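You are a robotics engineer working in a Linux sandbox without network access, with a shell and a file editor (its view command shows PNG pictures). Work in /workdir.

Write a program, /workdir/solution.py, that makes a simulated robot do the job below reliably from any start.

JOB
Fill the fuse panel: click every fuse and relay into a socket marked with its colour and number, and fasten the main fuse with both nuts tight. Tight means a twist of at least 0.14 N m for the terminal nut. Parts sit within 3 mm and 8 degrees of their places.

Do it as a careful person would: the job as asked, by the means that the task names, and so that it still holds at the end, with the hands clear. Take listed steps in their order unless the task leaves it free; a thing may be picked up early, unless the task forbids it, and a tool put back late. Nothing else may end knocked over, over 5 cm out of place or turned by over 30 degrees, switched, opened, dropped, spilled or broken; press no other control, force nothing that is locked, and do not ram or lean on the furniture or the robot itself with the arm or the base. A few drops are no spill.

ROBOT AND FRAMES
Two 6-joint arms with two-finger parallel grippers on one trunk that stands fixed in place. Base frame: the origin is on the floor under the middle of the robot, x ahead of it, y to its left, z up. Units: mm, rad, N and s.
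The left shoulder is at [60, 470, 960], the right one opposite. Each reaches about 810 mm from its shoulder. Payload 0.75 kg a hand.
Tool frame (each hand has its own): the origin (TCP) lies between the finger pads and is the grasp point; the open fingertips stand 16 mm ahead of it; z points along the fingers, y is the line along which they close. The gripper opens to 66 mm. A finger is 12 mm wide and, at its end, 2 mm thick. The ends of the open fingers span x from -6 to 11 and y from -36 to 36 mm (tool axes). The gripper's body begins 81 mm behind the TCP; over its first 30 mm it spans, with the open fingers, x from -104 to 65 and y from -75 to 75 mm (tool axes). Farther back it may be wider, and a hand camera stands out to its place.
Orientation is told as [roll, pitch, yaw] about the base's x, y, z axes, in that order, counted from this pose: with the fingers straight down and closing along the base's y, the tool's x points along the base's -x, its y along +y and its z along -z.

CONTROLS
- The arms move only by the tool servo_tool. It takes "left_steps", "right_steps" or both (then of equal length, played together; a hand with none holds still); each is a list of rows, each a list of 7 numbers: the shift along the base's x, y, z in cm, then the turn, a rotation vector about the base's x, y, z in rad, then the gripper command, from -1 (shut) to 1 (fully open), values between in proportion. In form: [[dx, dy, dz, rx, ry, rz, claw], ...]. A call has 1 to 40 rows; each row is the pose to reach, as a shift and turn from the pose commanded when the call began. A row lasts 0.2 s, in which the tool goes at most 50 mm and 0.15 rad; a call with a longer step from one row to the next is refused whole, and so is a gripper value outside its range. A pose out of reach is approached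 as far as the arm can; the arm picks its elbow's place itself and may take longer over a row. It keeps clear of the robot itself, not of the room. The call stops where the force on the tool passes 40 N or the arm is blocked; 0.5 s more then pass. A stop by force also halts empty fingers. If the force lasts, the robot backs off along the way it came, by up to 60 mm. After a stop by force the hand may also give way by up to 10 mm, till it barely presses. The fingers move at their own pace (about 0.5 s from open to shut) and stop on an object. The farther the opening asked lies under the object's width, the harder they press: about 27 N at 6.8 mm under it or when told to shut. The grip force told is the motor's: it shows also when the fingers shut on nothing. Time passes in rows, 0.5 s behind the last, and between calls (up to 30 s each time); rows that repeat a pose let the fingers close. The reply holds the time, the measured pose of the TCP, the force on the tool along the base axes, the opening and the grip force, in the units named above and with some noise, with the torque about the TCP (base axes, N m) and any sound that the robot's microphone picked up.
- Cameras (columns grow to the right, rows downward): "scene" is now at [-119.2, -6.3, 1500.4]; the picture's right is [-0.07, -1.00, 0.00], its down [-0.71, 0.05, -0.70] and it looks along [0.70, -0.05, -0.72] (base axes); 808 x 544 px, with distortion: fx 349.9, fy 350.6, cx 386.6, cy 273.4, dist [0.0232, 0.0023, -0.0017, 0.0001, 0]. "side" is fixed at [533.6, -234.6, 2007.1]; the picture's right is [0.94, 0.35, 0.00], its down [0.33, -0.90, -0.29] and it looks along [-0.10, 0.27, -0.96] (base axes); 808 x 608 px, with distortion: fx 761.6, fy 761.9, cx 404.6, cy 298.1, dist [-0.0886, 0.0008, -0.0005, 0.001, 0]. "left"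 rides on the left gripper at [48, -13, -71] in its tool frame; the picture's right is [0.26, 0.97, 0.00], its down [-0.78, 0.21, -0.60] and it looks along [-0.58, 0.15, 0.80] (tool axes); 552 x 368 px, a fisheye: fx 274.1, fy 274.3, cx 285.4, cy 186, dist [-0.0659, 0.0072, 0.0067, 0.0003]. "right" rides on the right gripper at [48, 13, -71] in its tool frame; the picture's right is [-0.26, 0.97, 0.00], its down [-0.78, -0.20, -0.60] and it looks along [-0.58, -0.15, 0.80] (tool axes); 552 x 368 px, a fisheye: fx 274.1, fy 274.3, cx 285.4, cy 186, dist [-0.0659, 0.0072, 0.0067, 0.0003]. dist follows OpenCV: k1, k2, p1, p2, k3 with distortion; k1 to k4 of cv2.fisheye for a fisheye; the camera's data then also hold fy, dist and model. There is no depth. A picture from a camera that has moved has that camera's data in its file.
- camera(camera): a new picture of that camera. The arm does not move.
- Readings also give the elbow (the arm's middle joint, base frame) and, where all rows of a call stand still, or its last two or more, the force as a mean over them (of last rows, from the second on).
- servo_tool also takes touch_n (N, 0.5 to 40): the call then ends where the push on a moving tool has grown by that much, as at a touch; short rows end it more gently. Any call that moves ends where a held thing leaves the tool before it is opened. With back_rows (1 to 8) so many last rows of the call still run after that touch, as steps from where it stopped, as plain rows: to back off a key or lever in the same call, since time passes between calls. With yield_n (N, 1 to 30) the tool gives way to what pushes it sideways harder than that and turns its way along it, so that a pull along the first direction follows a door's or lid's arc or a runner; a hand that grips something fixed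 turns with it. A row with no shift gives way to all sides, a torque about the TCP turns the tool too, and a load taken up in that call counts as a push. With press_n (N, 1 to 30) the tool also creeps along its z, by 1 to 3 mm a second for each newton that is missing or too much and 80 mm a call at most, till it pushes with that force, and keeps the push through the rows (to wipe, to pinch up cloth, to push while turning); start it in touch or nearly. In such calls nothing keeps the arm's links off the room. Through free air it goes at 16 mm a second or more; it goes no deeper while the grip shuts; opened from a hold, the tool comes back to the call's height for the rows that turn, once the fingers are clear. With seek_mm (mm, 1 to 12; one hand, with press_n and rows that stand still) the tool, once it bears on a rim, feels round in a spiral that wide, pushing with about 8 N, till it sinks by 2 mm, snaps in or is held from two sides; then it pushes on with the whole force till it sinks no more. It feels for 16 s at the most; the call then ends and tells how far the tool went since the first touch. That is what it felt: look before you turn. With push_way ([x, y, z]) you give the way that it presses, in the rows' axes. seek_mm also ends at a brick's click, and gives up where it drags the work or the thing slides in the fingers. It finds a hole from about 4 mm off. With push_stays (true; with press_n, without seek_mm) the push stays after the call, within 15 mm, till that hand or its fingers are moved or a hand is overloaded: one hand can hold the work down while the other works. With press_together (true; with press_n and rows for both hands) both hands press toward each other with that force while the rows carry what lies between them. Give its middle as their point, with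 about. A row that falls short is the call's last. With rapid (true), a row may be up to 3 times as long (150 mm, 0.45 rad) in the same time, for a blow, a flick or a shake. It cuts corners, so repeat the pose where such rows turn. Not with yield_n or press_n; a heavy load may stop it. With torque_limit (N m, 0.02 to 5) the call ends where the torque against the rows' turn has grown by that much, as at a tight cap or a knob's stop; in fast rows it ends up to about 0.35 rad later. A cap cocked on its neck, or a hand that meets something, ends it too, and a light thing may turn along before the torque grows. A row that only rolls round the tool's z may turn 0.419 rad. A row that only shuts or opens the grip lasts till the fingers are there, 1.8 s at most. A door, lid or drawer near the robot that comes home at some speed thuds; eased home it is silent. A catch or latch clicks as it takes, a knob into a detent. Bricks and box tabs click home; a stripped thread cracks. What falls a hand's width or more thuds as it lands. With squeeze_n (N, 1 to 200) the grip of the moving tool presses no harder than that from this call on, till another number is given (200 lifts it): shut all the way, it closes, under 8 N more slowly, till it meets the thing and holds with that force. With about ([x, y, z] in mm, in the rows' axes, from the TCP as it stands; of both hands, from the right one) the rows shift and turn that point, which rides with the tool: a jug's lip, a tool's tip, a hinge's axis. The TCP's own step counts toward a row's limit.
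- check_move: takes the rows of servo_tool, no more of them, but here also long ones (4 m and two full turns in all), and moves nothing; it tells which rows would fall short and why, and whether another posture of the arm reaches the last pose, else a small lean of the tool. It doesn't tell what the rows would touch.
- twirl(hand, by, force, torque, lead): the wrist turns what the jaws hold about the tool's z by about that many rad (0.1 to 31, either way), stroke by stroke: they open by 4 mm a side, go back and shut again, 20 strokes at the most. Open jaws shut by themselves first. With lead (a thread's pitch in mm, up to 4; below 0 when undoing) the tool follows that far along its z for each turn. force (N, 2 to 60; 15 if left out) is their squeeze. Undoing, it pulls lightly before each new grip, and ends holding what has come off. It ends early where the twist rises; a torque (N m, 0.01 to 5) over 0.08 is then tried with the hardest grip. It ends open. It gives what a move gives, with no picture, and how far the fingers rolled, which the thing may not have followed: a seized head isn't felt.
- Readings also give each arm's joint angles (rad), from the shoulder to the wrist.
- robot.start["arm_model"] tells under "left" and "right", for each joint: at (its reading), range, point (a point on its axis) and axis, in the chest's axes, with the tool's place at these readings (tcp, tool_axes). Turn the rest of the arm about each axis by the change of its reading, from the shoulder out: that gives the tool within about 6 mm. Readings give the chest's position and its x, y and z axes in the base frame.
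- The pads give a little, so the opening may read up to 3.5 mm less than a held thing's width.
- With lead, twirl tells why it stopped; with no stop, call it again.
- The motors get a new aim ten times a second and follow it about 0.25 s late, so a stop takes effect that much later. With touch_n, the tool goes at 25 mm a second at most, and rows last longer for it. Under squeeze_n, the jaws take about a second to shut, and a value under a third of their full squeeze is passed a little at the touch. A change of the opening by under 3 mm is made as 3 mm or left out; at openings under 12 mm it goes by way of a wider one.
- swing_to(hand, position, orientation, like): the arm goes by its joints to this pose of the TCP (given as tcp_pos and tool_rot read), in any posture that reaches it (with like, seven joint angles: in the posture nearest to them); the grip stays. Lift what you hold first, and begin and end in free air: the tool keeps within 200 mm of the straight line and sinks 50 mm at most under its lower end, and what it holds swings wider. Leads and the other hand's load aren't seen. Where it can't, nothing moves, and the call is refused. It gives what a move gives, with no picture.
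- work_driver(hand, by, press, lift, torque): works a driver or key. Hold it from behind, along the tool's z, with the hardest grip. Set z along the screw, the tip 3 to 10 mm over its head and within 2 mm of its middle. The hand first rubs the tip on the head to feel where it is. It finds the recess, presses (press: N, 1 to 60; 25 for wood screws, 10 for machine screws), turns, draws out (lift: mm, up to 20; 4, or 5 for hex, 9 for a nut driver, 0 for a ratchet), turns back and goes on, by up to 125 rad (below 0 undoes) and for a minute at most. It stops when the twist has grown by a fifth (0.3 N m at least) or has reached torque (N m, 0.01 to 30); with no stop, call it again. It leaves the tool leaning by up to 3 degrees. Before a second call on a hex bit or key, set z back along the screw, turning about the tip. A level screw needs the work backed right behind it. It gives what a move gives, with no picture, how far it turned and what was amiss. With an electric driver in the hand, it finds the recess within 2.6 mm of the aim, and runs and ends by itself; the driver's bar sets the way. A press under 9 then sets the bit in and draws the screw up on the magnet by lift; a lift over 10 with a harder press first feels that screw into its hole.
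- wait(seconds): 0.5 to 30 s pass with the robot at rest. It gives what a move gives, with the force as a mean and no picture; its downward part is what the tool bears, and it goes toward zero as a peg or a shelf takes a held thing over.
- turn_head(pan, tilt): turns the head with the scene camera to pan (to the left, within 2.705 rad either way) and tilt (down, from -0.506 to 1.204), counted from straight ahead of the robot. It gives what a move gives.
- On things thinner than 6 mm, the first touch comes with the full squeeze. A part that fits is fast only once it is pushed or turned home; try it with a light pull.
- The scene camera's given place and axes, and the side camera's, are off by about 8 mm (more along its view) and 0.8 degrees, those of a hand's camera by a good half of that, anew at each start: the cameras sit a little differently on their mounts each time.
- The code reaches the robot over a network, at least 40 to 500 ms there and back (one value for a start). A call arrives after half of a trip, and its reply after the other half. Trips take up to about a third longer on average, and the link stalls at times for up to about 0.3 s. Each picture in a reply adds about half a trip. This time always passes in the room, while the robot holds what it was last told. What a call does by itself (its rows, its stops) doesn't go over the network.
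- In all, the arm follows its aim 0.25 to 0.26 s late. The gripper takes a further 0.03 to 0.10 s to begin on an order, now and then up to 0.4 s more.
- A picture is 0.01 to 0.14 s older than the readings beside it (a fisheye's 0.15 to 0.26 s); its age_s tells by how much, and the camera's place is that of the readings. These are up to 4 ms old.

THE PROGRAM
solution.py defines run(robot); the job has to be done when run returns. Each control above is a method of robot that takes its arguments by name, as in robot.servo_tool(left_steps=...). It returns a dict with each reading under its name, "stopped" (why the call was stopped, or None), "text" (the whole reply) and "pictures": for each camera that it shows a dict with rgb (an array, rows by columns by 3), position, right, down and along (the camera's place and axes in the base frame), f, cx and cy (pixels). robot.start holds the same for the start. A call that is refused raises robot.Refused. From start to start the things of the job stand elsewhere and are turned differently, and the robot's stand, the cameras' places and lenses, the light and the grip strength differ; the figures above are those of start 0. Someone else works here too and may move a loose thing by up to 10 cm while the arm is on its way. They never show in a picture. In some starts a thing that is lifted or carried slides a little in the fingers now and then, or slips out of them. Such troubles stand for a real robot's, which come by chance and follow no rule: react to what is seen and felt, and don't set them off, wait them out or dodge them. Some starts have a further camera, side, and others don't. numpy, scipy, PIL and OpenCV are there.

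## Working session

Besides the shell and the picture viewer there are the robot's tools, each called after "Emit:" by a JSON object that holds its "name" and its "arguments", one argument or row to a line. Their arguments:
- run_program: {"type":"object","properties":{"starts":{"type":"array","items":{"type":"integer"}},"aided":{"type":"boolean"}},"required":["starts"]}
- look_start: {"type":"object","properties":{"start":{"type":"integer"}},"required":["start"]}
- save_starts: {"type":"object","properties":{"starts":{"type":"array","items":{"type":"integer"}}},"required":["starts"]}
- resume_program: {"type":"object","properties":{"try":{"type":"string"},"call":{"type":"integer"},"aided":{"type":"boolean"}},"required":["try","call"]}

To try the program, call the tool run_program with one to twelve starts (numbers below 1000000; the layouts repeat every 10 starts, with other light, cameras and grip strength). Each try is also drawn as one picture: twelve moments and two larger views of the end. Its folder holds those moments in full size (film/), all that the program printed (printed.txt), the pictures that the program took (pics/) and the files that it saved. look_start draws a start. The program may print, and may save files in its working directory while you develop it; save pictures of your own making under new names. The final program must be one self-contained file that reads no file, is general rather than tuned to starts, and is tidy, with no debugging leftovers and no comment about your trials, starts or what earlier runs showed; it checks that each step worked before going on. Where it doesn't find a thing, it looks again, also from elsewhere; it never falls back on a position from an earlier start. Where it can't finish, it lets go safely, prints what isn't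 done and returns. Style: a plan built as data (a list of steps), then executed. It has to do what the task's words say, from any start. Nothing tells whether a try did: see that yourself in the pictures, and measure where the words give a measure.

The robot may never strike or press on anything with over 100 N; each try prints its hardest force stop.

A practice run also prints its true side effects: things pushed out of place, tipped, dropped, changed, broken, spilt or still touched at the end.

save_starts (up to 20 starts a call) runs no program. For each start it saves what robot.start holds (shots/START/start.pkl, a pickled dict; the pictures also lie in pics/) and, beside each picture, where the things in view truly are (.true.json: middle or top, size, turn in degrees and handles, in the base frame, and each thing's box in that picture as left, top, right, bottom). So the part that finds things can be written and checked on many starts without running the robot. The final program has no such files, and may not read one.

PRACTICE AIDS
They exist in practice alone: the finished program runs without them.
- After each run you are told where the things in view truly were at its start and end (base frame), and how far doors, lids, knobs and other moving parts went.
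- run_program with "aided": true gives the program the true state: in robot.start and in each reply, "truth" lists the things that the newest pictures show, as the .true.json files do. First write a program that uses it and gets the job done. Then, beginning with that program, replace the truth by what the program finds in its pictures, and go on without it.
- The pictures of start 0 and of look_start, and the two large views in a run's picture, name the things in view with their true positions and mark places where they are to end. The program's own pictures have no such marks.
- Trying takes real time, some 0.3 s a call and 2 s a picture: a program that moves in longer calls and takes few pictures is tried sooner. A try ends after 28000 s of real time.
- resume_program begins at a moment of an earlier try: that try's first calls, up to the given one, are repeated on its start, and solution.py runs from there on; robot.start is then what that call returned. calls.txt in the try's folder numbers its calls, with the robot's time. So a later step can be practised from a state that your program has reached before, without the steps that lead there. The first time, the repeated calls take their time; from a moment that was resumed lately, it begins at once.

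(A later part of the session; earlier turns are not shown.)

```bash
cd /workdir && cat src/g_plan.py src/h_look.py
```

```text
# ----------------------------------------------------------------------------------------------
# The things on the bench, and ways to get a part from where it is to where it belongs.
# ----------------------------------------------------------------------------------------------

class Part:
    def __init__(self, kind, colour, T=None):
        self.kind, self.colour, self.T = kind, colour, T
        self.level = True                   # it rests flat on its support
        self.H = None                       # its pose in the hand that holds it
        self.home = None

    @property
    def name(self):
        return f"{self.colour} {self.kind}"

    @property
    def middle(self):
        return apply(self.T, SOLIDS[self.kind][0].T[:3, 3])

    def solids(self):
        return [] if self.T is None else [solid.at(self.T) for solid in SOLIDS[self.kind]]

    def points(self, step):
        """Points along its edges, in its own frame."""
        return np.concatenate([solid.points(step) for solid in SOLIDS[self.kind]])


class Room:
    def __init__(self):
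        self.parts = []
        self.bench = Solid((-600, -900, -90), (900, 900, BENCH))
        self.panel = Solid((-84, -124, BENCH), (84, 124, 0))
        self.holders, self.labels = [], []
        self.studs = [Solid((x - r, y - r, 0), (x + r, y + r, top), True)
                      for x, y in STUDS for r, top in ((3, STUD_TOP), (9, COLLAR_TOP))]
        self.unseen = 40.0                  # how high things may stand that have not been looked at

    def supports(self):
        return [self.bench, self.panel, *self.holders]

    def solids(self, but=None):
        return self.supports() + self.studs + [s for part in self.parts if part is not but for s in part.solids()]

    def height(self, P):
        """Height of the bench, panel or holder under these points."""
        z = np.full(np.shape(P)[:-1], BENCH)
        for solid in self.supports()[1:]:
            inside = (np.abs(solid.local(P)[..., :2]) < solid.half[:2]).all(-1)
            z = np.where(inside, solid.T[2, 3] + solid.half[2], z)
        return z

    def gaps(self, P, but=None, most=14.0):
        """Distance of each point from the nearest thing, up to `most`."""
        flat = P.reshape(-1, 3)
        gap = np.minimum(most, 205 - flat[:, 0] + np.maximum(flat[:, 2] - 250, 0))
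        low = np.flatnonzero(flat[:, 2] < 36 + most)
        Q, near = np.ascontiguousarray(flat[low].T), np.full(len(low), most)
        for solid in self.solids(but):
            span = np.abs(solid.T[:3, :3]) @ solid.half + most
            close = np.flatnonzero(np.abs(Q[1] - solid.T[1, 3]) < span[1])
            close = close[(np.abs(Q[0, close] - solid.T[0, 3]) < span[0]) & (Q[2, close] < solid.T[2, 3] + span[2])]
            near[close] = np.minimum(near[close], solid.distance(Q[:, close].T))
        gap[low] = np.minimum(gap[low], near)
        return gap.reshape(P.shape[:-1])

    def leeway(self, arm, tools, opening, but=None):
        """Room that the gripper has to spare in each of these poses; its body needs more than its tips."""
        points = hand_points(arm, opening)
        need = np.interp(-points[:, 2], (-16, -5, 70), (0.3, 2.0, 7.0))
        return (self.gaps(apply_each(tools, points), but) - need).min(1)


def skewed(axis, about, angle):
    return rot(np.multiply(about, np.radians(angle))) @ axis


# Ways to pinch each kind: closing axis, width, middle between the fingertips, extra cost, fit for fitting the part.
PINCHES = {
    "blade": [(EX, 29, (0, 0, 14), 0, True), (EY, 9, (0, 0, 15), 0, True), (EZ, 34, (7.5, 0, 5), 3, False)]
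    + [(skewed(EX, EY, a), 29 / np.cos(np.radians(a)), (0, 0, 12), abs(a) / 6, False) for a in (-24, -12, 12, 24)],
    "cartridge": [(EX, 15, (0, 0, 21), 0, True), (EY, 12, (0, 0, 21), 0, True), (EZ, 28, (0, 0, 14), 2, False)],
    "relay": [(EX, 26, (0, 0, 15), 0, True), (EY, 22, (0, 0, 15), 0, True)]
    + [(skewed(EX, EZ, a), 34, (0, 0, 15), 2.5, True) for a in (-40.2, 40.2)],
    "main": [(EY, 17, (0, 0, 8), 0, True), (EX, 25, (0, 0, 9), 1, True)],
    "nut": [(EX, 20, (0, 0, 11.5), 0, True)],
}
SYMMETRY = {"blade": 2, "cartridge": 2, "relay": 2, "main": 2, "nut": 24}
# Ways to rest, the usual one first: the part's axes, and the degrees after which a turn looks the same.
UPRIGHT, ON_FACE, ON_SIDE, ON_HEAD = np.eye(3), rx(np.pi / 2), ry(np.pi / 2), rx(np.pi)
FACES = {"blade": [(ON_FACE, 360), (ON_SIDE, 360), (ON_HEAD, 180)],
         "cartridge": [(UPRIGHT, 180), (ON_FACE, 360), (ON_SIDE, 360), (ON_HEAD, 180)],
         "relay": [(UPRIGHT, 180), (ON_FACE, 360), (ON_SIDE, 360), (ON_HEAD, 180)],
         "main": [(UPRIGHT, 180), (ON_FACE, 360), (ON_HEAD, 180)],
         "nut": [(UPRIGHT, 1), (ON_FACE, 360), (ON_HEAD, 1)]}
APPROACH_GAP, RELEASE_GAP = 5.0, 3.5


class Grasps:
    """Tool poses in a part's frame, all of one width."""

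    def __init__(self, G, width, cost=0.0, fits=True):
        self.G, self.width, self.cost, self.fits = np.asarray(G), width, cost, fits


def grasps_of(kind):
    groups = []
    for axis, width, middle, cost, fits in PINCHES[kind]:
        back = unit(np.cross(axis, (0.0, 1.0, 0.0) if abs(axis[1]) < 0.5 else (1.0, 0.0, 0.0)))
        G = []
        for angle, side in itertools.product(np.radians(np.arange(0, 360, 3)), (-1, 1)):
            z = -rot(axis * angle) @ back
            R = np.c_[np.cross(side * axis, z), side * axis, z]
            G.append(pose(R, middle - R @ (FINGERTIP - EZ)))
        groups.append(Grasps(G, width, cost, fits))
    return groups


def hold_costs(room, arm, part, poses, grasps):
    """Cost of holding the part with each grasp (columns) in each pose (rows); infinite where it cannot be done."""
    poses = np.asarray(poses)
    costs = np.full((len(poses), len(grasps.G)), np.inf)
    up = poses[:, 2, :3]
    level = (np.abs(up @ grasps.G[:, :3, 1].T) < 0.2) & (up @ grasps.G[:, :3, 2].T < -0.55)
    i, j = np.nonzero(level)
    if len(i):
        tools = poses[i] @ grasps.G[j]
        slack = np.minimum(arm.slack(tools), arm.slack(shift(0, 0, 25) @ tools) + 4)
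        i, j, tools, slack = (a[slack > 0] for a in (i, j, tools, slack))
    if len(i):
        leeway = room.leeway(arm, tools, grasps.width + 2 * APPROACH_GAP, part)
        lean = np.arccos(np.clip(-tools[:, 2, 2], -1, 1))
        cost = grasps.cost / 2 + 3 * np.exp(-slack / 12) + 2 * np.exp(-leeway / 1.5) + lean ** 2
        costs[i, j] = np.where(leeway > 0, cost, np.inf)
    return costs


def alike(kind, T):
    """All poses in which the part looks and fits the same."""
    return [T @ pose(rz(2 * np.pi * k / SYMMETRY[kind])) for k in range(SYMMETRY[kind])]


def resting(kind, R, x, y, z):
    """The pose with these axes in which the part rests on a surface at height z, its middle over (x, y)."""
    points = np.concatenate([solid.points(50) for solid in SOLIDS[kind]]) @ R.T
    middle = (points.min(0) + points.max(0)) / 2
    return pose(R, (x - middle[0], y - middle[1], z - points[:, 2].min()))


# ----------------------------------------------------------------------------------------------
# Finding and measuring things in the hand cameras' pictures.
# ----------------------------------------------------------------------------------------------

# Ranges of hue (degrees), saturation and brightness, with the panel's grey taken as neutral and of brightness 1.
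ANY = (-999, 999)
COLOURS = {
    "red": ((-8, 14), (0.42, 9), (0.6, 99)), "orange": ((18, 38), (0.61, 9), (1.1, 99)),
    "yellow": ((46, 70), (0.47, 9), (1.0, 99)), "green": ((95, 165), (0.22, 9), (0.6, 99)),
    "blue": ((195, 240), (0.28, 9), (0.7, 99)), "pink": ((-60, -4), (0.15, 0.56), (0.9, 99)),
    "white": (ANY, (-1, 0.2), (1.7, 99)), "black": (ANY, (-1, 0.28), (-1, 1.25)),
    "brass": ((35, 48), (0.6, 9), (0.7, 99)), "copper": ((14, 27), (0.55, 9), (0.6, 2.4)),
    "metal": (ANY, (-1, 0.27), (0.7, 99)), "ink": (ANY, (-1, 0.35), (-1, 99)),
}
LABEL_HUES = {"red": 3, "orange": 29, "yellow": 52, "green": 130, "blue": 212, "pink": 325}
LEVEL_DOUBT, LEANING_DOUBT = (2.5, 2.5, 0.8, 0.005, 0.005, 0.07), (2.5, 2.5, 3.0, 0.12, 0.12, 0.08)
TRIM = {"blade": "metal", "relay": "metal", "main": "copper"}


def seen_values(views, images, P, solids=()):
    """For each picture, the values of an image made from it at these points; NaN where a point does not show."""
    values = np.array([sample(image, view.pixels(P)) for view, image in zip(views, images)])
    values[~np.array([shows(view, P, solids) for view in views])] = np.nan
    return values


def panel_grey(views):
    values = seen_values(views, [view.rgb for view in views], ground((-28, 22, 78), range(-20, 111, 10), 0).reshape(-1, 3))
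    return np.nanmedian(values.reshape(-1, 3), 0).astype(np.float32)


def likeness(view, colour):
    """How well each pixel has this colour, from 0 to 1."""
    if colour not in view.likeness:
        hsv = cv2.cvtColor(cv2.GaussianBlur(view.rgb, (0, 0), 0.7) / view.neutral, cv2.COLOR_RGB2HSV)
        hsv[..., 0] = (hsv[..., 0] + 70) % 360 - 70
        low, high = np.array(COLOURS[colour], np.float32).T
        inside = np.minimum(hsv - low, high - hsv) / np.float32([4, 0.08, 0.3])
        view.likeness[colour] = np.clip(0.5 + inside.min(2), 0, 1)
    return view.likeness[colour]


def read_labels(views):
    """The colour of each socket's label. Labels outshine the rest, so only pixels that are not clipped tell the hue."""
    patch = ground(np.linspace(-5.5, 5.5, 16), np.linspace(-9.5, 9.5, 26), 0)
    colours = []
    for _, _, label in SOCKETS:
        raw = seen_values(views, [view.rgb for view in views], patch + (*label, 0))
        rgb = raw / np.array([view.neutral for view in views])[:, None, None]
        mean = rgb[raw.max(-1) < 240].mean(0)
        hue, saturation, _ = cv2.cvtColor(mean[None, None], cv2.COLOR_RGB2HSV)[0, 0]
        if saturation < 0.1:
            colours.append("white" if np.nanmedian(rgb[:, :, [0, 1, -2, -1]]) > 1.55 else "black")
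        else:
            colours.append(min(LABEL_HUES, key=lambda colour: abs(wrap(hue - LABEL_HUES[colour], 360))))
    return colours


def find_holder(views, sign, others):
    """The wooden holder on one side of the panel: a rectangle with clear edges that is redder than the bench."""
    xs, ys = np.arange(-170, 230, 2.0), np.arange(-200, 200, 2.0) + 270 * sign
    P = ground(xs, ys, HOLDER_TOP)
    values = seen_values(views, [np.log(cv2.GaussianBlur(view.rgb + 5, (0, 0), 1) / view.neutral) for view in views], P, others)
    top = np.take_along_axis(np.sort(values, 0), np.isfinite(values).sum(0)[None] // 2, 0)[0]
    redness = top[..., 0] - top[..., 1]
    bench, wood = np.nanpercentile(redness, (40, 90))
    red = np.nan_to_num(np.clip(4 * (redness - bench) / (wood - bench) - 2, -1, 1), nan=-0.5).astype(np.float32)
    slopes = np.nan_to_num(np.stack(np.gradient(top, axis=(0, 1)), -1))
    groove = np.clip(ndimage.black_tophat(np.nan_to_num(top[..., 0]), 4) / 0.35, 0, 1)
    mean = lambda image, kernel: blurred(image, kernel / kernel.sum())
    best = (0.0, None, None)
    for size, slots, yaw in [(*holder, yaw) for holder in HOLDERS for yaw in np.radians(range(0, 360 if holder[1] else 180, 2))]:
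        Q = (ground(*[np.arange(-62, 63) * 2.0] * 2, 0) @ rz(yaw))[..., :2]
        depth = np.divide(size, 2) - np.abs(Q)
        scores = mean(red, depth.min(2) > 0)
        scores += mean(groove, np.any([(np.abs(Q - slot) < (12, 1.3)).all(2) for slot in slots], 0)) if slots else 0.4
        if scores.max() + 1.5 > best[0]:
            for k in (0, 1):
                side = np.clip(1 - np.abs(depth[..., k]) / 2.5, 0, 1) * (depth[..., 1 - k] > 0)
                scores += mean(np.minimum(norm(slopes @ rz(yaw)[:2, k], axis=2) / 0.15, 1), side)
        i, j = np.unravel_index(scores.argmax(), scores.shape)
        if scores[i, j] > best[0]:
            best = (scores[i, j], size, pose(rz(yaw), P[i, j]))
    score, size, T = best
    if score < 1.6:
        return None
    return fit_holder(Solid((-size[0] / 2, -size[1] / 2, BENCH - HOLDER_TOP), (size[0] / 2, size[1] / 2, 0), T=T), views, others)


def fit_holder(holder, views, others):
    """The holder with the outline of its top laid on the pictures."""
    T, edges, sights = holder.T @ shift(0, 0, holder.half[2]), rectangle(0, 0, *2 * holder.half[:2]), []
    for view in views:
        visible = shows(view, apply(T, edges[:, 0]), others)
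        if visible.sum() > 8:
            sights.append((view, view.colour(0.8), view.T @ T, edges[visible]))
    if not sights:
        return holder
    return holder.at(T @ align(sights, (1.5, 1.5, 0.01, 1e-4, 1e-4, 0.015), floor=0.2).X @ inv(T))


def part_sights(kind, T, views, solids):
    sights = []
    for view in views:
        edges = part_edges(kind, apply(inv(T), view.eye))
        edges = edges[in_sight(view.eye, apply(T, edges[:, 0]), solids)]
        if len(edges):
            sights.append((view, view.colour(), view.T @ T, edges))
    return sights


def fit_part(kind, T, views, solids, frame, sigma, wide=True):
    """Fits a part's pose to pictures; `sigma` bounds the correction along and about the axes of `frame`."""
    F = inv(T) @ frame
    sights = [(view, image, S @ F, moved(inv(F), edges)) for view, image, S, edges in part_sights(kind, T, views, solids)]
    if not sights:
        return T, Fit(np.eye(4), np.zeros((6, 6)), 0, 0)
    starts = [None] + ([search(sights, sigma, first=1200)] if wide else [])
    fit = max((align(sights, sigma, X, reaches=(3, 2, 1.5, 1.5), floor=0.2) for X in starts), key=lambda fit: fit.good)
    return frame @ fit.X @ inv(frame) @ T, fit


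def blobs(views, room, colour, masks, most=8):
    """Places on the bench where this colour shows, the likeliest first."""
    found = []
    for view, known in zip(views, masks):
        patch = ((likeness(view, colour) > 0.5) & known).astype(np.uint8)
        depth = cv2.distanceTransform(cv2.morphologyEx(patch, cv2.MORPH_CLOSE, np.ones((5, 5), np.uint8)), cv2.DIST_L2, 3)
        depth = cv2.GaussianBlur(depth, (0, 0), 1.5)
        for row, column in np.argwhere((depth > 2.2) & (depth == ndimage.maximum_filter(depth, 17))):
            ray = view.ray(column, row)
            P = view.eye + ray * ((np.arange(36, BENCH, -2.0) - view.eye[2]) / min(ray[2], -0.01))[:, None]
            p = P[np.argmax(P[:, 2] < room.height(P) + 10)]
            radius = depth[row, column] * norm(p - view.eye) / view.f[0]
            if ray[2] < -0.45 and radius < 24 and -175 < p[0] < 230:
                found.append((*p, min(radius, 6) / max(norm(p - view.eye), 150)))
    found, places = np.array(found).reshape(-1, 4), []
    while len(found) and len(places) < most:
        near = norm(found[:, None, :2] - found[:, :2], axis=2) < 14
        group = near[(near @ found[:, 3]).argmax()]
        places.append(np.average(found[group, :3], 0, found[group, 3]))
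        found = found[~group]
    return places


def unexplained(view, room, colour, but=None):
    """Mask of the pixels that neither the fingers, a known part nor a label of this colour account for."""
    solids = room.solids(but)[len(room.supports()):]
    solids += [Solid((x - a / 2, y - b / 2, 0), (x + a / 2, y + b / 2, 0.1))
               for (x, y, a, b), label in zip(LABELS, room.labels + ["white"]) if colour in (label, "white")]
    known = ~view.hidden
    for solid in solids:
        corners = apply(view.T, solid.points(99))
        if corners[:, 2].min() > 10:
            known &= ~view.cover(corners, 1)
    return known


def disc(radius):
    return (np.hypot(*np.indices([2 * radius + 1] * 2) - radius) <= radius).astype(np.uint8)


def blurred(image, kernel):
    return cv2.filter2D(np.float32(image), -1, kernel, borderType=cv2.BORDER_CONSTANT)


class Outline:
    """Judges poses of a part near a place by how its silhouette covers the pixels that have its colours."""

    def __init__(self, kind, colour, place, views, masks, room):
        self.kind, self.place, self.floor, self.windows = kind, place, float(room.height(place)), []
        around = place + ground(*[np.linspace(-16, 16, 5)] * 2, 3)
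        merits = [shows(view, around, room.supports()[1:], 400).mean() * -unit(place - view.eye)[2] / norm(place - view.eye)
                  for view in views]
        self.views = [views[k] for k in np.argsort(merits)[::-1][:4] if merits[k] > 0.25 * max(merits)]
        for view in self.views:
            zoom = norm(place - view.eye) / view.f[0]
            warp = np.c_[np.eye(2) * zoom, 60 - zoom * view.pixels(place)]
            known, body, ink, trim = (cv2.warpAffine(np.float32(image), warp, (120, 120)) for image in (
                masks[views.index(view)], likeness(view, colour), likeness(view, "ink"), likeness(view, TRIM.get(kind, colour))))
            rays = view.ray(*((np.indices((120, 120))[::-1].T - warp[:, 2]) / zoom).T)
            for solid in room.supports()[1:]:
                top = solid.T[2, 3] + solid.half[2]
                if top > self.floor + 1:
                    known *= solid.distance(view.eye + rays * (top - view.eye[2]) / np.minimum(rays[..., 2:], -0.01)) > 0.5
            printed = np.minimum(cv2.morphologyEx(body, cv2.MORPH_CLOSE, disc(9)), ink)
            body = cv2.morphologyEx(np.maximum(body, printed), cv2.MORPH_CLOSE, disc(2))
            self.windows.append((view, warp, (2 * body - 1) * known, (2 * trim - 1) * known, known[42:78, 42:78].mean()))

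    def best(self, R, sunk=0.0):
        """The best score and pose with these axes, for a part that stands so deep in its support."""
        T = shift(0, 0, -sunk) @ resting(self.kind, R, *self.place[:2], self.floor)
        middle = (T @ SOLIDS[self.kind][0].T)[:3, 3]
        middles = self.place * (1, 1, 0) + np.array([ground(*[np.arange(-21, 22, 1.5)] * 2, middle[2] + rise)
                                                     for rise in ((0,) if sunk else (0, -12, -6, 5, 10))])
        total = -0.1 * (middles[..., 2] != middle[2]) - (middles[..., 2] < BENCH + 3)
        for view, warp, body, trim, _ in self.windows:
            masks = np.zeros((3, 85, 85), np.uint8)
            for mask, solid in zip(masks, SOLIDS[self.kind]):
                P = np.maximum(apply(T, solid.points(99)), (-np.inf, -np.inf, self.floor))
                corners = (view.pixels(P) - view.pixels(middle)) * warp[0, 0] + 42
                cv2.fillConvexPoly(mask, cv2.convexHull((8 * corners).astype(np.int32)), 1, shift=3)
            inner = masks[0] if self.kind in TRIM else masks.max(0)
            ring, rest = cv2.dilate(inner, disc(4)) > inner, masks.max(0) > inner
            scores = blurred(body, 0.5 * inner / max(inner.sum(), 1) - 0.5 * ring / max(ring.sum(), 1))
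            if not sunk and rest.any():
                scores += blurred(trim, 0.2 * rest / max(rest.sum(), 150))
            total += np.nan_to_num(sample(scores, view.pixels(middles) @ warp[:, :2].T + warp[:, 2]))
        index = np.unravel_index(total.argmax(), total.shape)
        return total[index] / (0.3 + sum(window[4] for window in self.windows)), shift(middles[index] - middle) @ T, sunk

    def level(self, faces):
        """The best level pose for each way to rest, best first."""
        ways = [(face, period, 0) for face, period in FACES[self.kind][:faces]]
        if self.kind in SUNK and self.floor == HOLDER_TOP:
            ways.append((*FACES[self.kind][0], SUNK[self.kind]))
        found = []
        for face, period, sunk in ways:
            best = max((self.best(rz(yaw) @ face, sunk) for yaw in np.radians(range(0, period, 20))), key=first)
            found.append(self.climb(best, [0.12 * EZ, 0.05 * EZ]) if best[0] > 0.3 and period > 1 else best)
        return sorted(found, key=first, reverse=True)

    def climb(self, best, turns):
        for turn in turns:
            best = max([best] + [self.best(rot(s * turn) @ best[1][:3, :3], best[2]) for s in (-1, 1)], key=first)
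        return best


def first(items):
    return items[0]


def measure(part, outline, room, ways):
    """Gives the part the pose that the edges bear out best: one of these level ones, or else one that leans."""
    solids, fits = room.solids(part), []
    for score, T, sunk in ways:
        if score > ways[0][0] - 0.12:
            T = shift(0, 0, room.height(apply(T, SOLIDS[part.kind][0].T[:3, 3])) - sunk - apply(T, part.points(99))[:, 2].min()) @ T
            T, fit = fit_part(part.kind, T, outline.views, solids, shift((T @ SOLIDS[part.kind][0].T)[:3, 3]), LEVEL_DOUBT)
            fits.append((fit.support + 0.5 * score, T, fit, True))
    if not ways[0][2]:
        axes = ways[0][1][:3, :3]
        level = [axis for axis in axes.T if abs(axis[2]) < 0.5]
        score, T, _ = outline.climb(ways[0], [size * axis for size in (0.3, 0.15) for axis in level + [0.5 * EZ]])
        T, fit = fit_part(part.kind, T, outline.views, solids, shift((T @ SOLIDS[part.kind][0].T)[:3, 3]), LEANING_DOUBT)
        fits.append((fit.support + 0.5 * score - 0.12, T, fit, False))
    _, part.T, fit, part.level = max(fits, key=first)
    part.dbg = [(round(f[0], 2), f[2].good, f[2].seen) for f in fits]
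    return fit


def detect(part, views, room, faces=None):
    """Looks for a part of this kind and colour where no other known part is; gives it its pose if it shows."""
    masks = [unexplained(view, room, part.colour, part) for view in views]
    found = []
    for place in blobs(views, room, "green" if part.kind == "main" else part.colour, masks):
        outline = Outline(part.kind, part.colour, place, views, masks, room)
        if outline.views:
            ways = outline.level(faces)
            found.append((ways[0][0], outline, ways))
            if ways[0][0] > 0.7:
                break
    score, outline, ways = max(found, key=first, default=(0, None, None))
    part.scores = sorted((round(f[0], 2) for f in found), reverse=True)
    if score < 0.45:
        return False
    measure(part, outline, room, ways)
    return True
```

```bash
cd /workdir && cat src/i_move.py src/k_job.py; cat dev.py; cat t20.py t22.py; cat mk.sh
```

```text
# ----------------------------------------------------------------------------------------------
# Getting about over the bench, and places to look from.
# ----------------------------------------------------------------------------------------------

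def raised(arm, T, points, floor):
    """The pose lifted till these points of the hand are above `floor`, and drawn in as far as the reach demands."""
    lifted = shift(0, 0, max(0.0, floor - apply(T, points)[:, 2].min())) @ T
    inward = unit((arm.shoulder - T[:3, 3]) * (1, 1, 0))
    tries = np.array([shift(inward * d) @ lifted for d in range(0, 80, 2)])
    return tries[np.argmax(np.minimum(arm.slack(tries), min(0.0, arm.slack(T))))]


def travel(arm, room, T, opening=None, load=None):
    """Goes up, across by the joints and down to a pose, no higher than the things on the way demand."""
    arm.local = np.eye(4)
    points = np.concatenate([hand_points(arm, width) for width in (arm.opening, opening or arm.opening)])
    if load:
        points = np.r_[points, apply(load.H, load.points(6))]
    for floor in (room.unseen + 14, 28, 40, 55, 80, 120):
        A, B = (raised(arm, end, points, max(floor, room.unseen + 14)) for end in (arm.tool, T))
        across = arm.arc(arm.joints_for(A), arm.joints_for(B))
        P = apply_each(np.array([arm.tool_at(q) for q in across]), points)
        if room.gaps(P, load).min() > 12 and P[..., 2].min() > room.unseen + 6:
            break
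    arm.learn(arm.follow(arm.line(arm.tool, A) + across + arm.line(B, T), 28 if load else 38, opening))


def vantages(arm, room, target, distance):
    """Tool poses that put the target in the clear half of the hand camera's picture, and what each costs."""
    toward, ray = heading(arm.shoulder - target), unit(arm.mount[:3, 2] + (0.25, 0, 0.1))
    R = np.array([leaning(toward + swing, lean, low) for swing in np.arange(-1.2, 1.3, 0.3)
                  for lean in np.arange(0.05, 1.2, 0.15) for low in (True, False)])
    scales = np.array([1.0, 1.2, 1.5, 1.9])
    T = np.concatenate([poses(R, target - R @ (arm.mount[:3, 3] + distance * scale * ray)) for scale in scales])
    cost = np.repeat(2 * np.log(scales), len(R)) + 4 * (1 + (T[:, :3, :3] @ ray)[:, 2])
    P = apply_each(T, hand_points(arm, FULL_OPENING))
    free = (P[..., 2].min(1) > room.unseen + 15) & (room.gaps(P, most=21).min(1) > 20)
    ok = free & (arm.slack(T) > 8) & (np.abs(arm.joints_for(T)[:, 3]) < 2)
    return T[ok], cost[ok]


def vantage(arm, room, target, distance, unlike=()):
    """A handy pose to look at the target from, its camera away from the given places if that can be."""
    T, cost = vantages(arm, room, np.asarray(target, float), distance)
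    if not len(T):
        return None, np.inf
    cost = cost + 0.12 * np.abs(arm.joints_for(T) - arm.q).max(1)
    for eye in unlike:
        cost = cost + 2 * np.exp(-norm((T @ arm.mount)[:, :3, 3] - eye, axis=1) / 50)
    return T[cost.argmin()], cost.min()


# ----------------------------------------------------------------------------------------------
# The job: looking.
# ----------------------------------------------------------------------------------------------

class Eyes:
    """Keeps the picture of the bench up to date."""

    def __init__(self, robot):
        self.robot = robot
        self.arms = [Arm(robot, "left"), Arm(robot, "right")]
        self.room = Room()
        self.panel_guess = None
        self.busy = None                    # the arm that is over the bench
        self.views = []

    def use(self, arm):
        """Sends the other arm back to its resting place."""
        if self.busy not in (None, arm):
            travel(self.busy, self.room, inv(self.busy.base) @ self.busy.rest, FULL_OPENING)
        self.busy = arm

    def find_panel(self):
        for arm in self.arms:
            arm.anchor()
            arm.learn(arm.follow(arm.arc(arm.q, arm.joints_for(arm.rest)), 38, FULL_OPENING))
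        for pan, tilt in ((None, None), (0.15, 0.85), (-0.3, 0.85), (0.5, 0.85)):
            if pan is not None:
                self.robot.turn_head(pan=pan, tilt=tilt)
            score, self.panel_guess = find_panel(View(self.robot.camera(camera="scene")["pictures"]["scene"]))
            if score > 0.45:
                for arm in self.arms:
                    arm.base = self.panel_guess
                return
        raise Trouble("the panel is not to be seen")

    def calibrate(self, side):
        """Looks at the panel in postures as unlike each other as can be, till the arm knows where its hand is."""
        arm = self.arms[side == "right"]
        self.use(arm)
        views = []
        while len(arm.sightings) < 9 and len(views) < 16:
            count = len(arm.sightings)
            target = np.array([25 * np.cos(2.4 * len(views)), 20 * arm.sign + 45 * np.sin(2.4 * len(views)), 0])
            T, cost = vantages(arm, self.room, target, 160 if count < 4 else 135)
            q = arm.joints_for(T) * (6, 4, 3, 1.5, 1.5, 0.5)
            if views:
                known = np.array([view.q for view in views]) * (6, 4, 3, 1.5, 1.5, 0.5)
                cost = 0.35 * cost - norm(q[:, None] - known, axis=2).min(1)
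            travel(arm, self.room, T[cost.argmin()], (FULL_OPENING, 16.0)[len(views) % 2])
            views.append(arm.look())
            near, turn = (14, 0.04) if count == 0 else (5, 0.025) if count < 4 else (2, 0.01)
            fit = fit_panel(arm, views[-1], [near] * 3 + [turn] * 3, wide=True)
            if fit.support > 0.5 and fit.good > 80:
                record_sighting(arm, views[-1], fit)
                arm.calibrate(self.panel_guess)
        if len(arm.sightings) < 6:
            raise Trouble(f"the {side} camera does not make out the panel")
        fit_fingers(arm, views)
        arm.calibrate(self.panel_guess)
        for view in views:
            arm.locate(view)
        self.views += views

    def look(self, arm, held=None):
        """Takes a picture and sets it, and the hand's pose, right by the panel if that shows."""
        view = arm.look()
        if held:
            held.T = view.tool @ held.H
        solids = self.room.solids()[2:]
        fit = fit_panel(arm, view, [1.5] * 3 + [0.006] * 3, solids)
        if fit.seen > 150 and fit.support < 0.5:
            wide = fit_panel(arm, view, [5] * 3 + [0.025] * 3, solids, wide=True)
            fit = wide if wide.good > 1.3 * fit.good else fit
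        view.pf = (fit.good, fit.seen, untwist(fit.X))
        if fit.good > 60 and fit.support > 0.55:
            if len(arm.sightings) < 45:
                record_sighting(arm, view, fit)
                arm.calibrate(self.panel_guess)
                arm.locate(view)
                fit = fit_panel(arm, view, [0.7] * 3 + [0.003] * 3, solids)
            arm.local = arm.local @ inv(fit.X)
            arm.locate(view)
        return view

    def scan(self, arm, P, times=2, distance=190.0):
        """Takes pictures till each of these points of the bench has shown in `times` of them, or cannot."""
        self.use(arm)
        views, counts = [], np.zeros(len(P))
        while (counts < times).any():
            wanting = P[counts < times]
            first = wanting[np.argmin(arm.sign * wanting[:, 1] + 0.3 * np.abs(wanting[:, 0]))]
            aim = wanting[norm(wanting - first, axis=1) < 130].mean(0)
            T, _ = vantage(arm, self.room, aim, distance, [view.eye for view in views])
            gained = np.zeros(len(P), bool)
            if T is not None:
                travel(arm, self.room, T, FULL_OPENING)
                views.append(self.look(arm))
                gained = shows(views[-1], P, self.room.supports()[1:])
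            counts += gained
            counts[~gained & (norm(P - first, axis=1) < 45)] += 1
        return views

    def bench_points(self, xs, ys):
        P = ground(xs, ys, 0).reshape(-1, 3)
        P[:, 2] = self.room.height(P) + 9
        return P

    def survey(self, side):
        arm = self.arms[side == "right"]
        P = self.bench_points(np.arange(-135, 190, 20), arm.sign * np.arange(0, 450, 20))
        self.views += self.scan(arm, P[P[:, 2] < 0])


import pickle, json, glob, sys, time
for _f in sorted(glob.glob('/workdir/src/[a-y]_*.py')): exec(compile(open(_f).read(),_f,'exec'))
np.set_printoptions(suppress=True,linewidth=180)
def save(n,im): cv2.imwrite(f'/workdir/v/{n}.png',np.ascontiguousarray(np.clip(np.nan_to_num(im),0,255).astype(np.uint8)[...,::-1] if im.ndim==3 else im))
def grid(ims,n):
    ims=[np.clip(np.nan_to_num(i),0,255).astype(np.uint8) for i in ims]; h=max(i.shape[0] for i in ims); w=max(i.shape[1] for i in ims)
    ims=[np.pad(i,((0,h-i.shape[0]),(0,w-i.shape[1]),(0,0))) for i in ims]
    while len(ims)%n: ims.append(ims[0]*0)
    return np.vstack([np.hstack(ims[i:i+n]) for i in range(0,len(ims),n)])
def start(s): return pickle.load(open(f'/workdir/shots/{s}/start.pkl','rb'))
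def loadpic(path):
    p=json.load(open(path+'.json')); p['rgb']=cv2.imread(path+'.png')[...,::-1].copy(); return p
class FakeRobot:
    def __init__(s,n): s.start=start(n)
def fat(d):
    v=View.__new__(View); v.__dict__.update(d); v.rgb=v.rgb.astype(np.float32)
    r,c=np.indices(v.rgb.shape[:2]); v.bare=np.hypot(c-v.c[0],r-v.c[1])>.99*v.f[0] if v.fisheye else np.zeros(r.shape,bool); v.hidden=v.bare.copy(); v.likeness={}; return v
def loadarm(s,h,state):
    a=Arm(FakeRobot(s if s<20 else s%10),h); a.__dict__.update(state); return a
def load(run,s):
    D=pickle.load(open(f'/workdir/runs/{run:03d}_start{s}/log.pkl','rb'))
    D['V']=[fat(v) for v in D['V']]; D['arms']={h:loadarm(s,h,a) for h,a in D['arms'].items()}
    for v in D['V']:
        if hasattr(v,'h'): T,tool=v.T,v.tool; D['arms'][v.h].locate(v); v.T,v.tool=T,tool
    for h in D['arms']:
        V=[v for v in D['V'] if getattr(v,'h',0)==h]
        if V and getattr(V[0],'neutral',None) is None and any(v.tag=='cal' for v in V):
            g=panel_grey([v for v in V if v.tag=='cal'])
            for v in V: v.neutral=g
    return D
CENTRE={s:((478,132) if s in(1,4,6,7,8,9) else (573,31) if s==3 else (530,82)) for s in range(10)}
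def true_parts(s):
    parts=[]
    for t in truth(s%10):
        k=t['name'].split(); kind='main' if k[0]=='main' else k[1]; c=np.array(t['centre'])-(*CENTRE[s%10],830); yaw=np.radians(t['yaw'])
        if kind=='blade': T=pose(rz(yaw)@ry(np.pi/2)@rz(np.pi/2),c+(0,0,.5))@shift(0,0,-5)
        elif kind=='main': T=pose(rz(yaw),c-(0,0,7))
        else: T=pose(rz(yaw+np.pi/2),(*c[:2],-25 if kind=='cartridge' else -11))
        parts.append(Part(kind,'black' if kind=='main' else k[0],T))
    g=[p for p in parts if p.name=='green cartridge'][0]; F=pose(g.T[:3,:3],g.T[:3,3]*(1,1,0))
    parts+=[Part('relay','blue',F@shift(0,48,-11)),Part('relay','black',F@shift(54,0,-11)),Part('nut','brass',F@shift(163,32,-11)),Part('nut','brass',F@shift(163,-32,-11))]
    return parts,F@shift(77,0,0)
def best_views(V,c,n=2,solids=()):
    ok=[v for v in V if shows(v,np.array([c]),solids,330)[0]]
    return sorted(ok,key=lambda v:norm(v.eye-c)/-unit(c-v.eye)[2])[:n]
def ortho(v,c,half,res,z=None,yaw=0):
    t=np.arange(-half,half,res); P=ground(-t,-t,0)@rz(yaw).T+np.array([c[0],c[1],c[2] if z is None else z]); return sample(v.rgb,v.pixels(P))
def draw(v,P,im=None,k=1,col=(255,0,255),r=1):
    if im is None: im=cv2.resize(v.rgb,None,fx=k,fy=k,interpolation=cv2.INTER_CUBIC)
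    for u in (v.pixels(np.reshape(P,(-1,3)))+.5)*k-.5: cv2.circle(im,tuple(int(round(x)) for x in u),r,col,-1)
    return im
def zoom(v,c,half,px=300,up=(0,0,1.)):
    """pinhole view from the camera toward world point c; returns image, projector"""
    c=np.array(c,float); d=unit(c-v.eye); r=unit(np.cross(d,up)); dn=np.cross(d,r); t=(np.arange(px)+.5)/px*2*half-half
    P=c+t[None,:,None]*r+t[:,None,None]*dn; uv=v.pixels(P).astype(np.float32)
    im=cv2.remap(v.rgb,uv[...,0],uv[...,1],cv2.INTER_CUBIC); D=norm(c-v.eye)
    def pr(Q):
        Q=np.reshape(Q,(-1,3))-v.eye; s=D/(Q@d); return np.c_[(Q@r)*s,(Q@dn)*s]/(2*half)*px+px/2-.5
    return im,pr
def dots(im,uv,col=(255,0,255),r=1):
    for u in uv: cv2.circle(im,tuple(int(round(x)) for x in u),r,col,-1) if r else im.__setitem__((np.clip(int(round(u[1])),0,len(im)-1),np.clip(int(round(u[0])),0,im.shape[1]-1)),col)
    return im
def relocate(D):
    for v in D['V']: D['arms'][v.h].locate(v)
def truth(s): return json.load(open(glob.glob(f'/workdir/shots/{s}/pics/*scene.true.json')[0]))['things']
def recal(D):
    for h,a in D['arms'].items():
        if a.sightings: a.sightings=[x[:3] for x in a.sightings]; a.calibrate(D['Tp'])
    relocate(D)
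def mosaic(V,xs,ys,z):
    P=ground(xs,ys,z); acc=[]; 
    for v in V:
        im=v.rgb.copy(); im[v.hidden]=np.nan; x=sample(im,v.pixels(P)); d=P-v.eye; x[(apply(v.T,P)[...,2]<10)|(-unit(d)[...,2]<.6)|(norm(d,axis=-1)>230)]=np.nan; acc.append(x)
    import warnings; warnings.simplefilter('ignore')
    return np.nanmedian(acc,0)
from dev import *
import os
def scene(s):
    D=load(12,s); V=D['V']; room=Room(); S=[v for v in V if v.tag=='survey']; f=f'/tmp/h{s}.pkl'
    if not os.path.exists(f): pickle.dump((read_labels([v for v in V if v.tag=='cal']),[(H.T,H.half) for H in (find_holder([v for v in S if (v.h=='left')==(sign>0)],sign,[room.panel]) for sign in(1,-1))]),open(f,'wb'))
    room.labels,hs=pickle.load(open(f,'rb')); room.holders=[Solid(-h,h,T=T) for T,h in hs]; return D,S,room
if __name__=='__main__':
  for s in map(int,sys.argv[1:]):
    D,S,room=scene(s); P,_=true_parts(s); t=time.time(); out=[]
    for name in dict.fromkeys(p.name for p in P):
        Q=[p for p in P if p.name==name]; r=detect(Q[0].kind,Q[0].colour,S,room,faces=1); o=[]
        for (sc,T),_ in r[:len(Q)+1]:
            d=min(norm(Part(Q[0].kind,'',T).middle[:2]-q.middle[:2]) for q in Q); o.append(f'{sc:.2f}'+('' if d<9 else f'x{d:.0f}'))
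        out.append(name[:2]+name.split()[1][:2]+' '+'/'.join(o))
    print(s,round(time.time()-t),'; '.join(out))
from t20 import *
from t5 import show
ims=[]
for s in map(int,sys.argv[1:]):
    D,S,room=scene(s); P,_=true_parts(s); t=time.time(); out=[]
    room.parts=[Part(k,c) for (k,_,_),c in zip(SOCKETS,room.labels)]+[Part('main','black'),Part('nut','brass'),Part('nut','brass')]
    room.parts.sort(key=lambda p:('blade','main','relay','cartridge','nut').index(p.kind))
    for p in room.parts:
        ok=detect(p,S,room,1); o=p.name[:3]+p.kind[0]+' '+'/'.join('%d'%(100*x) for x in p.scores[:2])
        if ok:
            q=min((q for q in P if q.name==p.name),key=lambda q:norm(q.middle-p.middle)); d=norm((q.middle-p.middle)[:2]); a=min(norm(rotvec(inv(p.T)@T)) for T in alike(p.kind,q.T))
            if d>8 or a>.15 or not p.level: o+=f' [d{d:.0f} a{a:.2f} {"" if p.level else "lean"} {p.dbg}]'; ims+=[show(p.kind,p.T,v,30) for v in best_views(S,p.middle,2,[room.panel])]
        else: o+=' MISSING'
        if 1 or '[' in o or not ok or p.scores[0]<.6: out.append(o)
    print(s,round(time.time()-t),'; '.join(out))
    pickle.dump([p.__dict__ for p in room.parts],open(f'/workdir/v/parts{s}.pkl','wb'))
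if ims: save('a'+sys.argv[1],grid([cv2.resize(i,(220,220),interpolation=cv2.INTER_AREA) for i in ims],6))
#!/bin/bash
# usage: mk.sh files... -> solution.py
cat "$@" | grep -v '^from \(geo\|kin\|base\) import' > /workdir/solution.py
```

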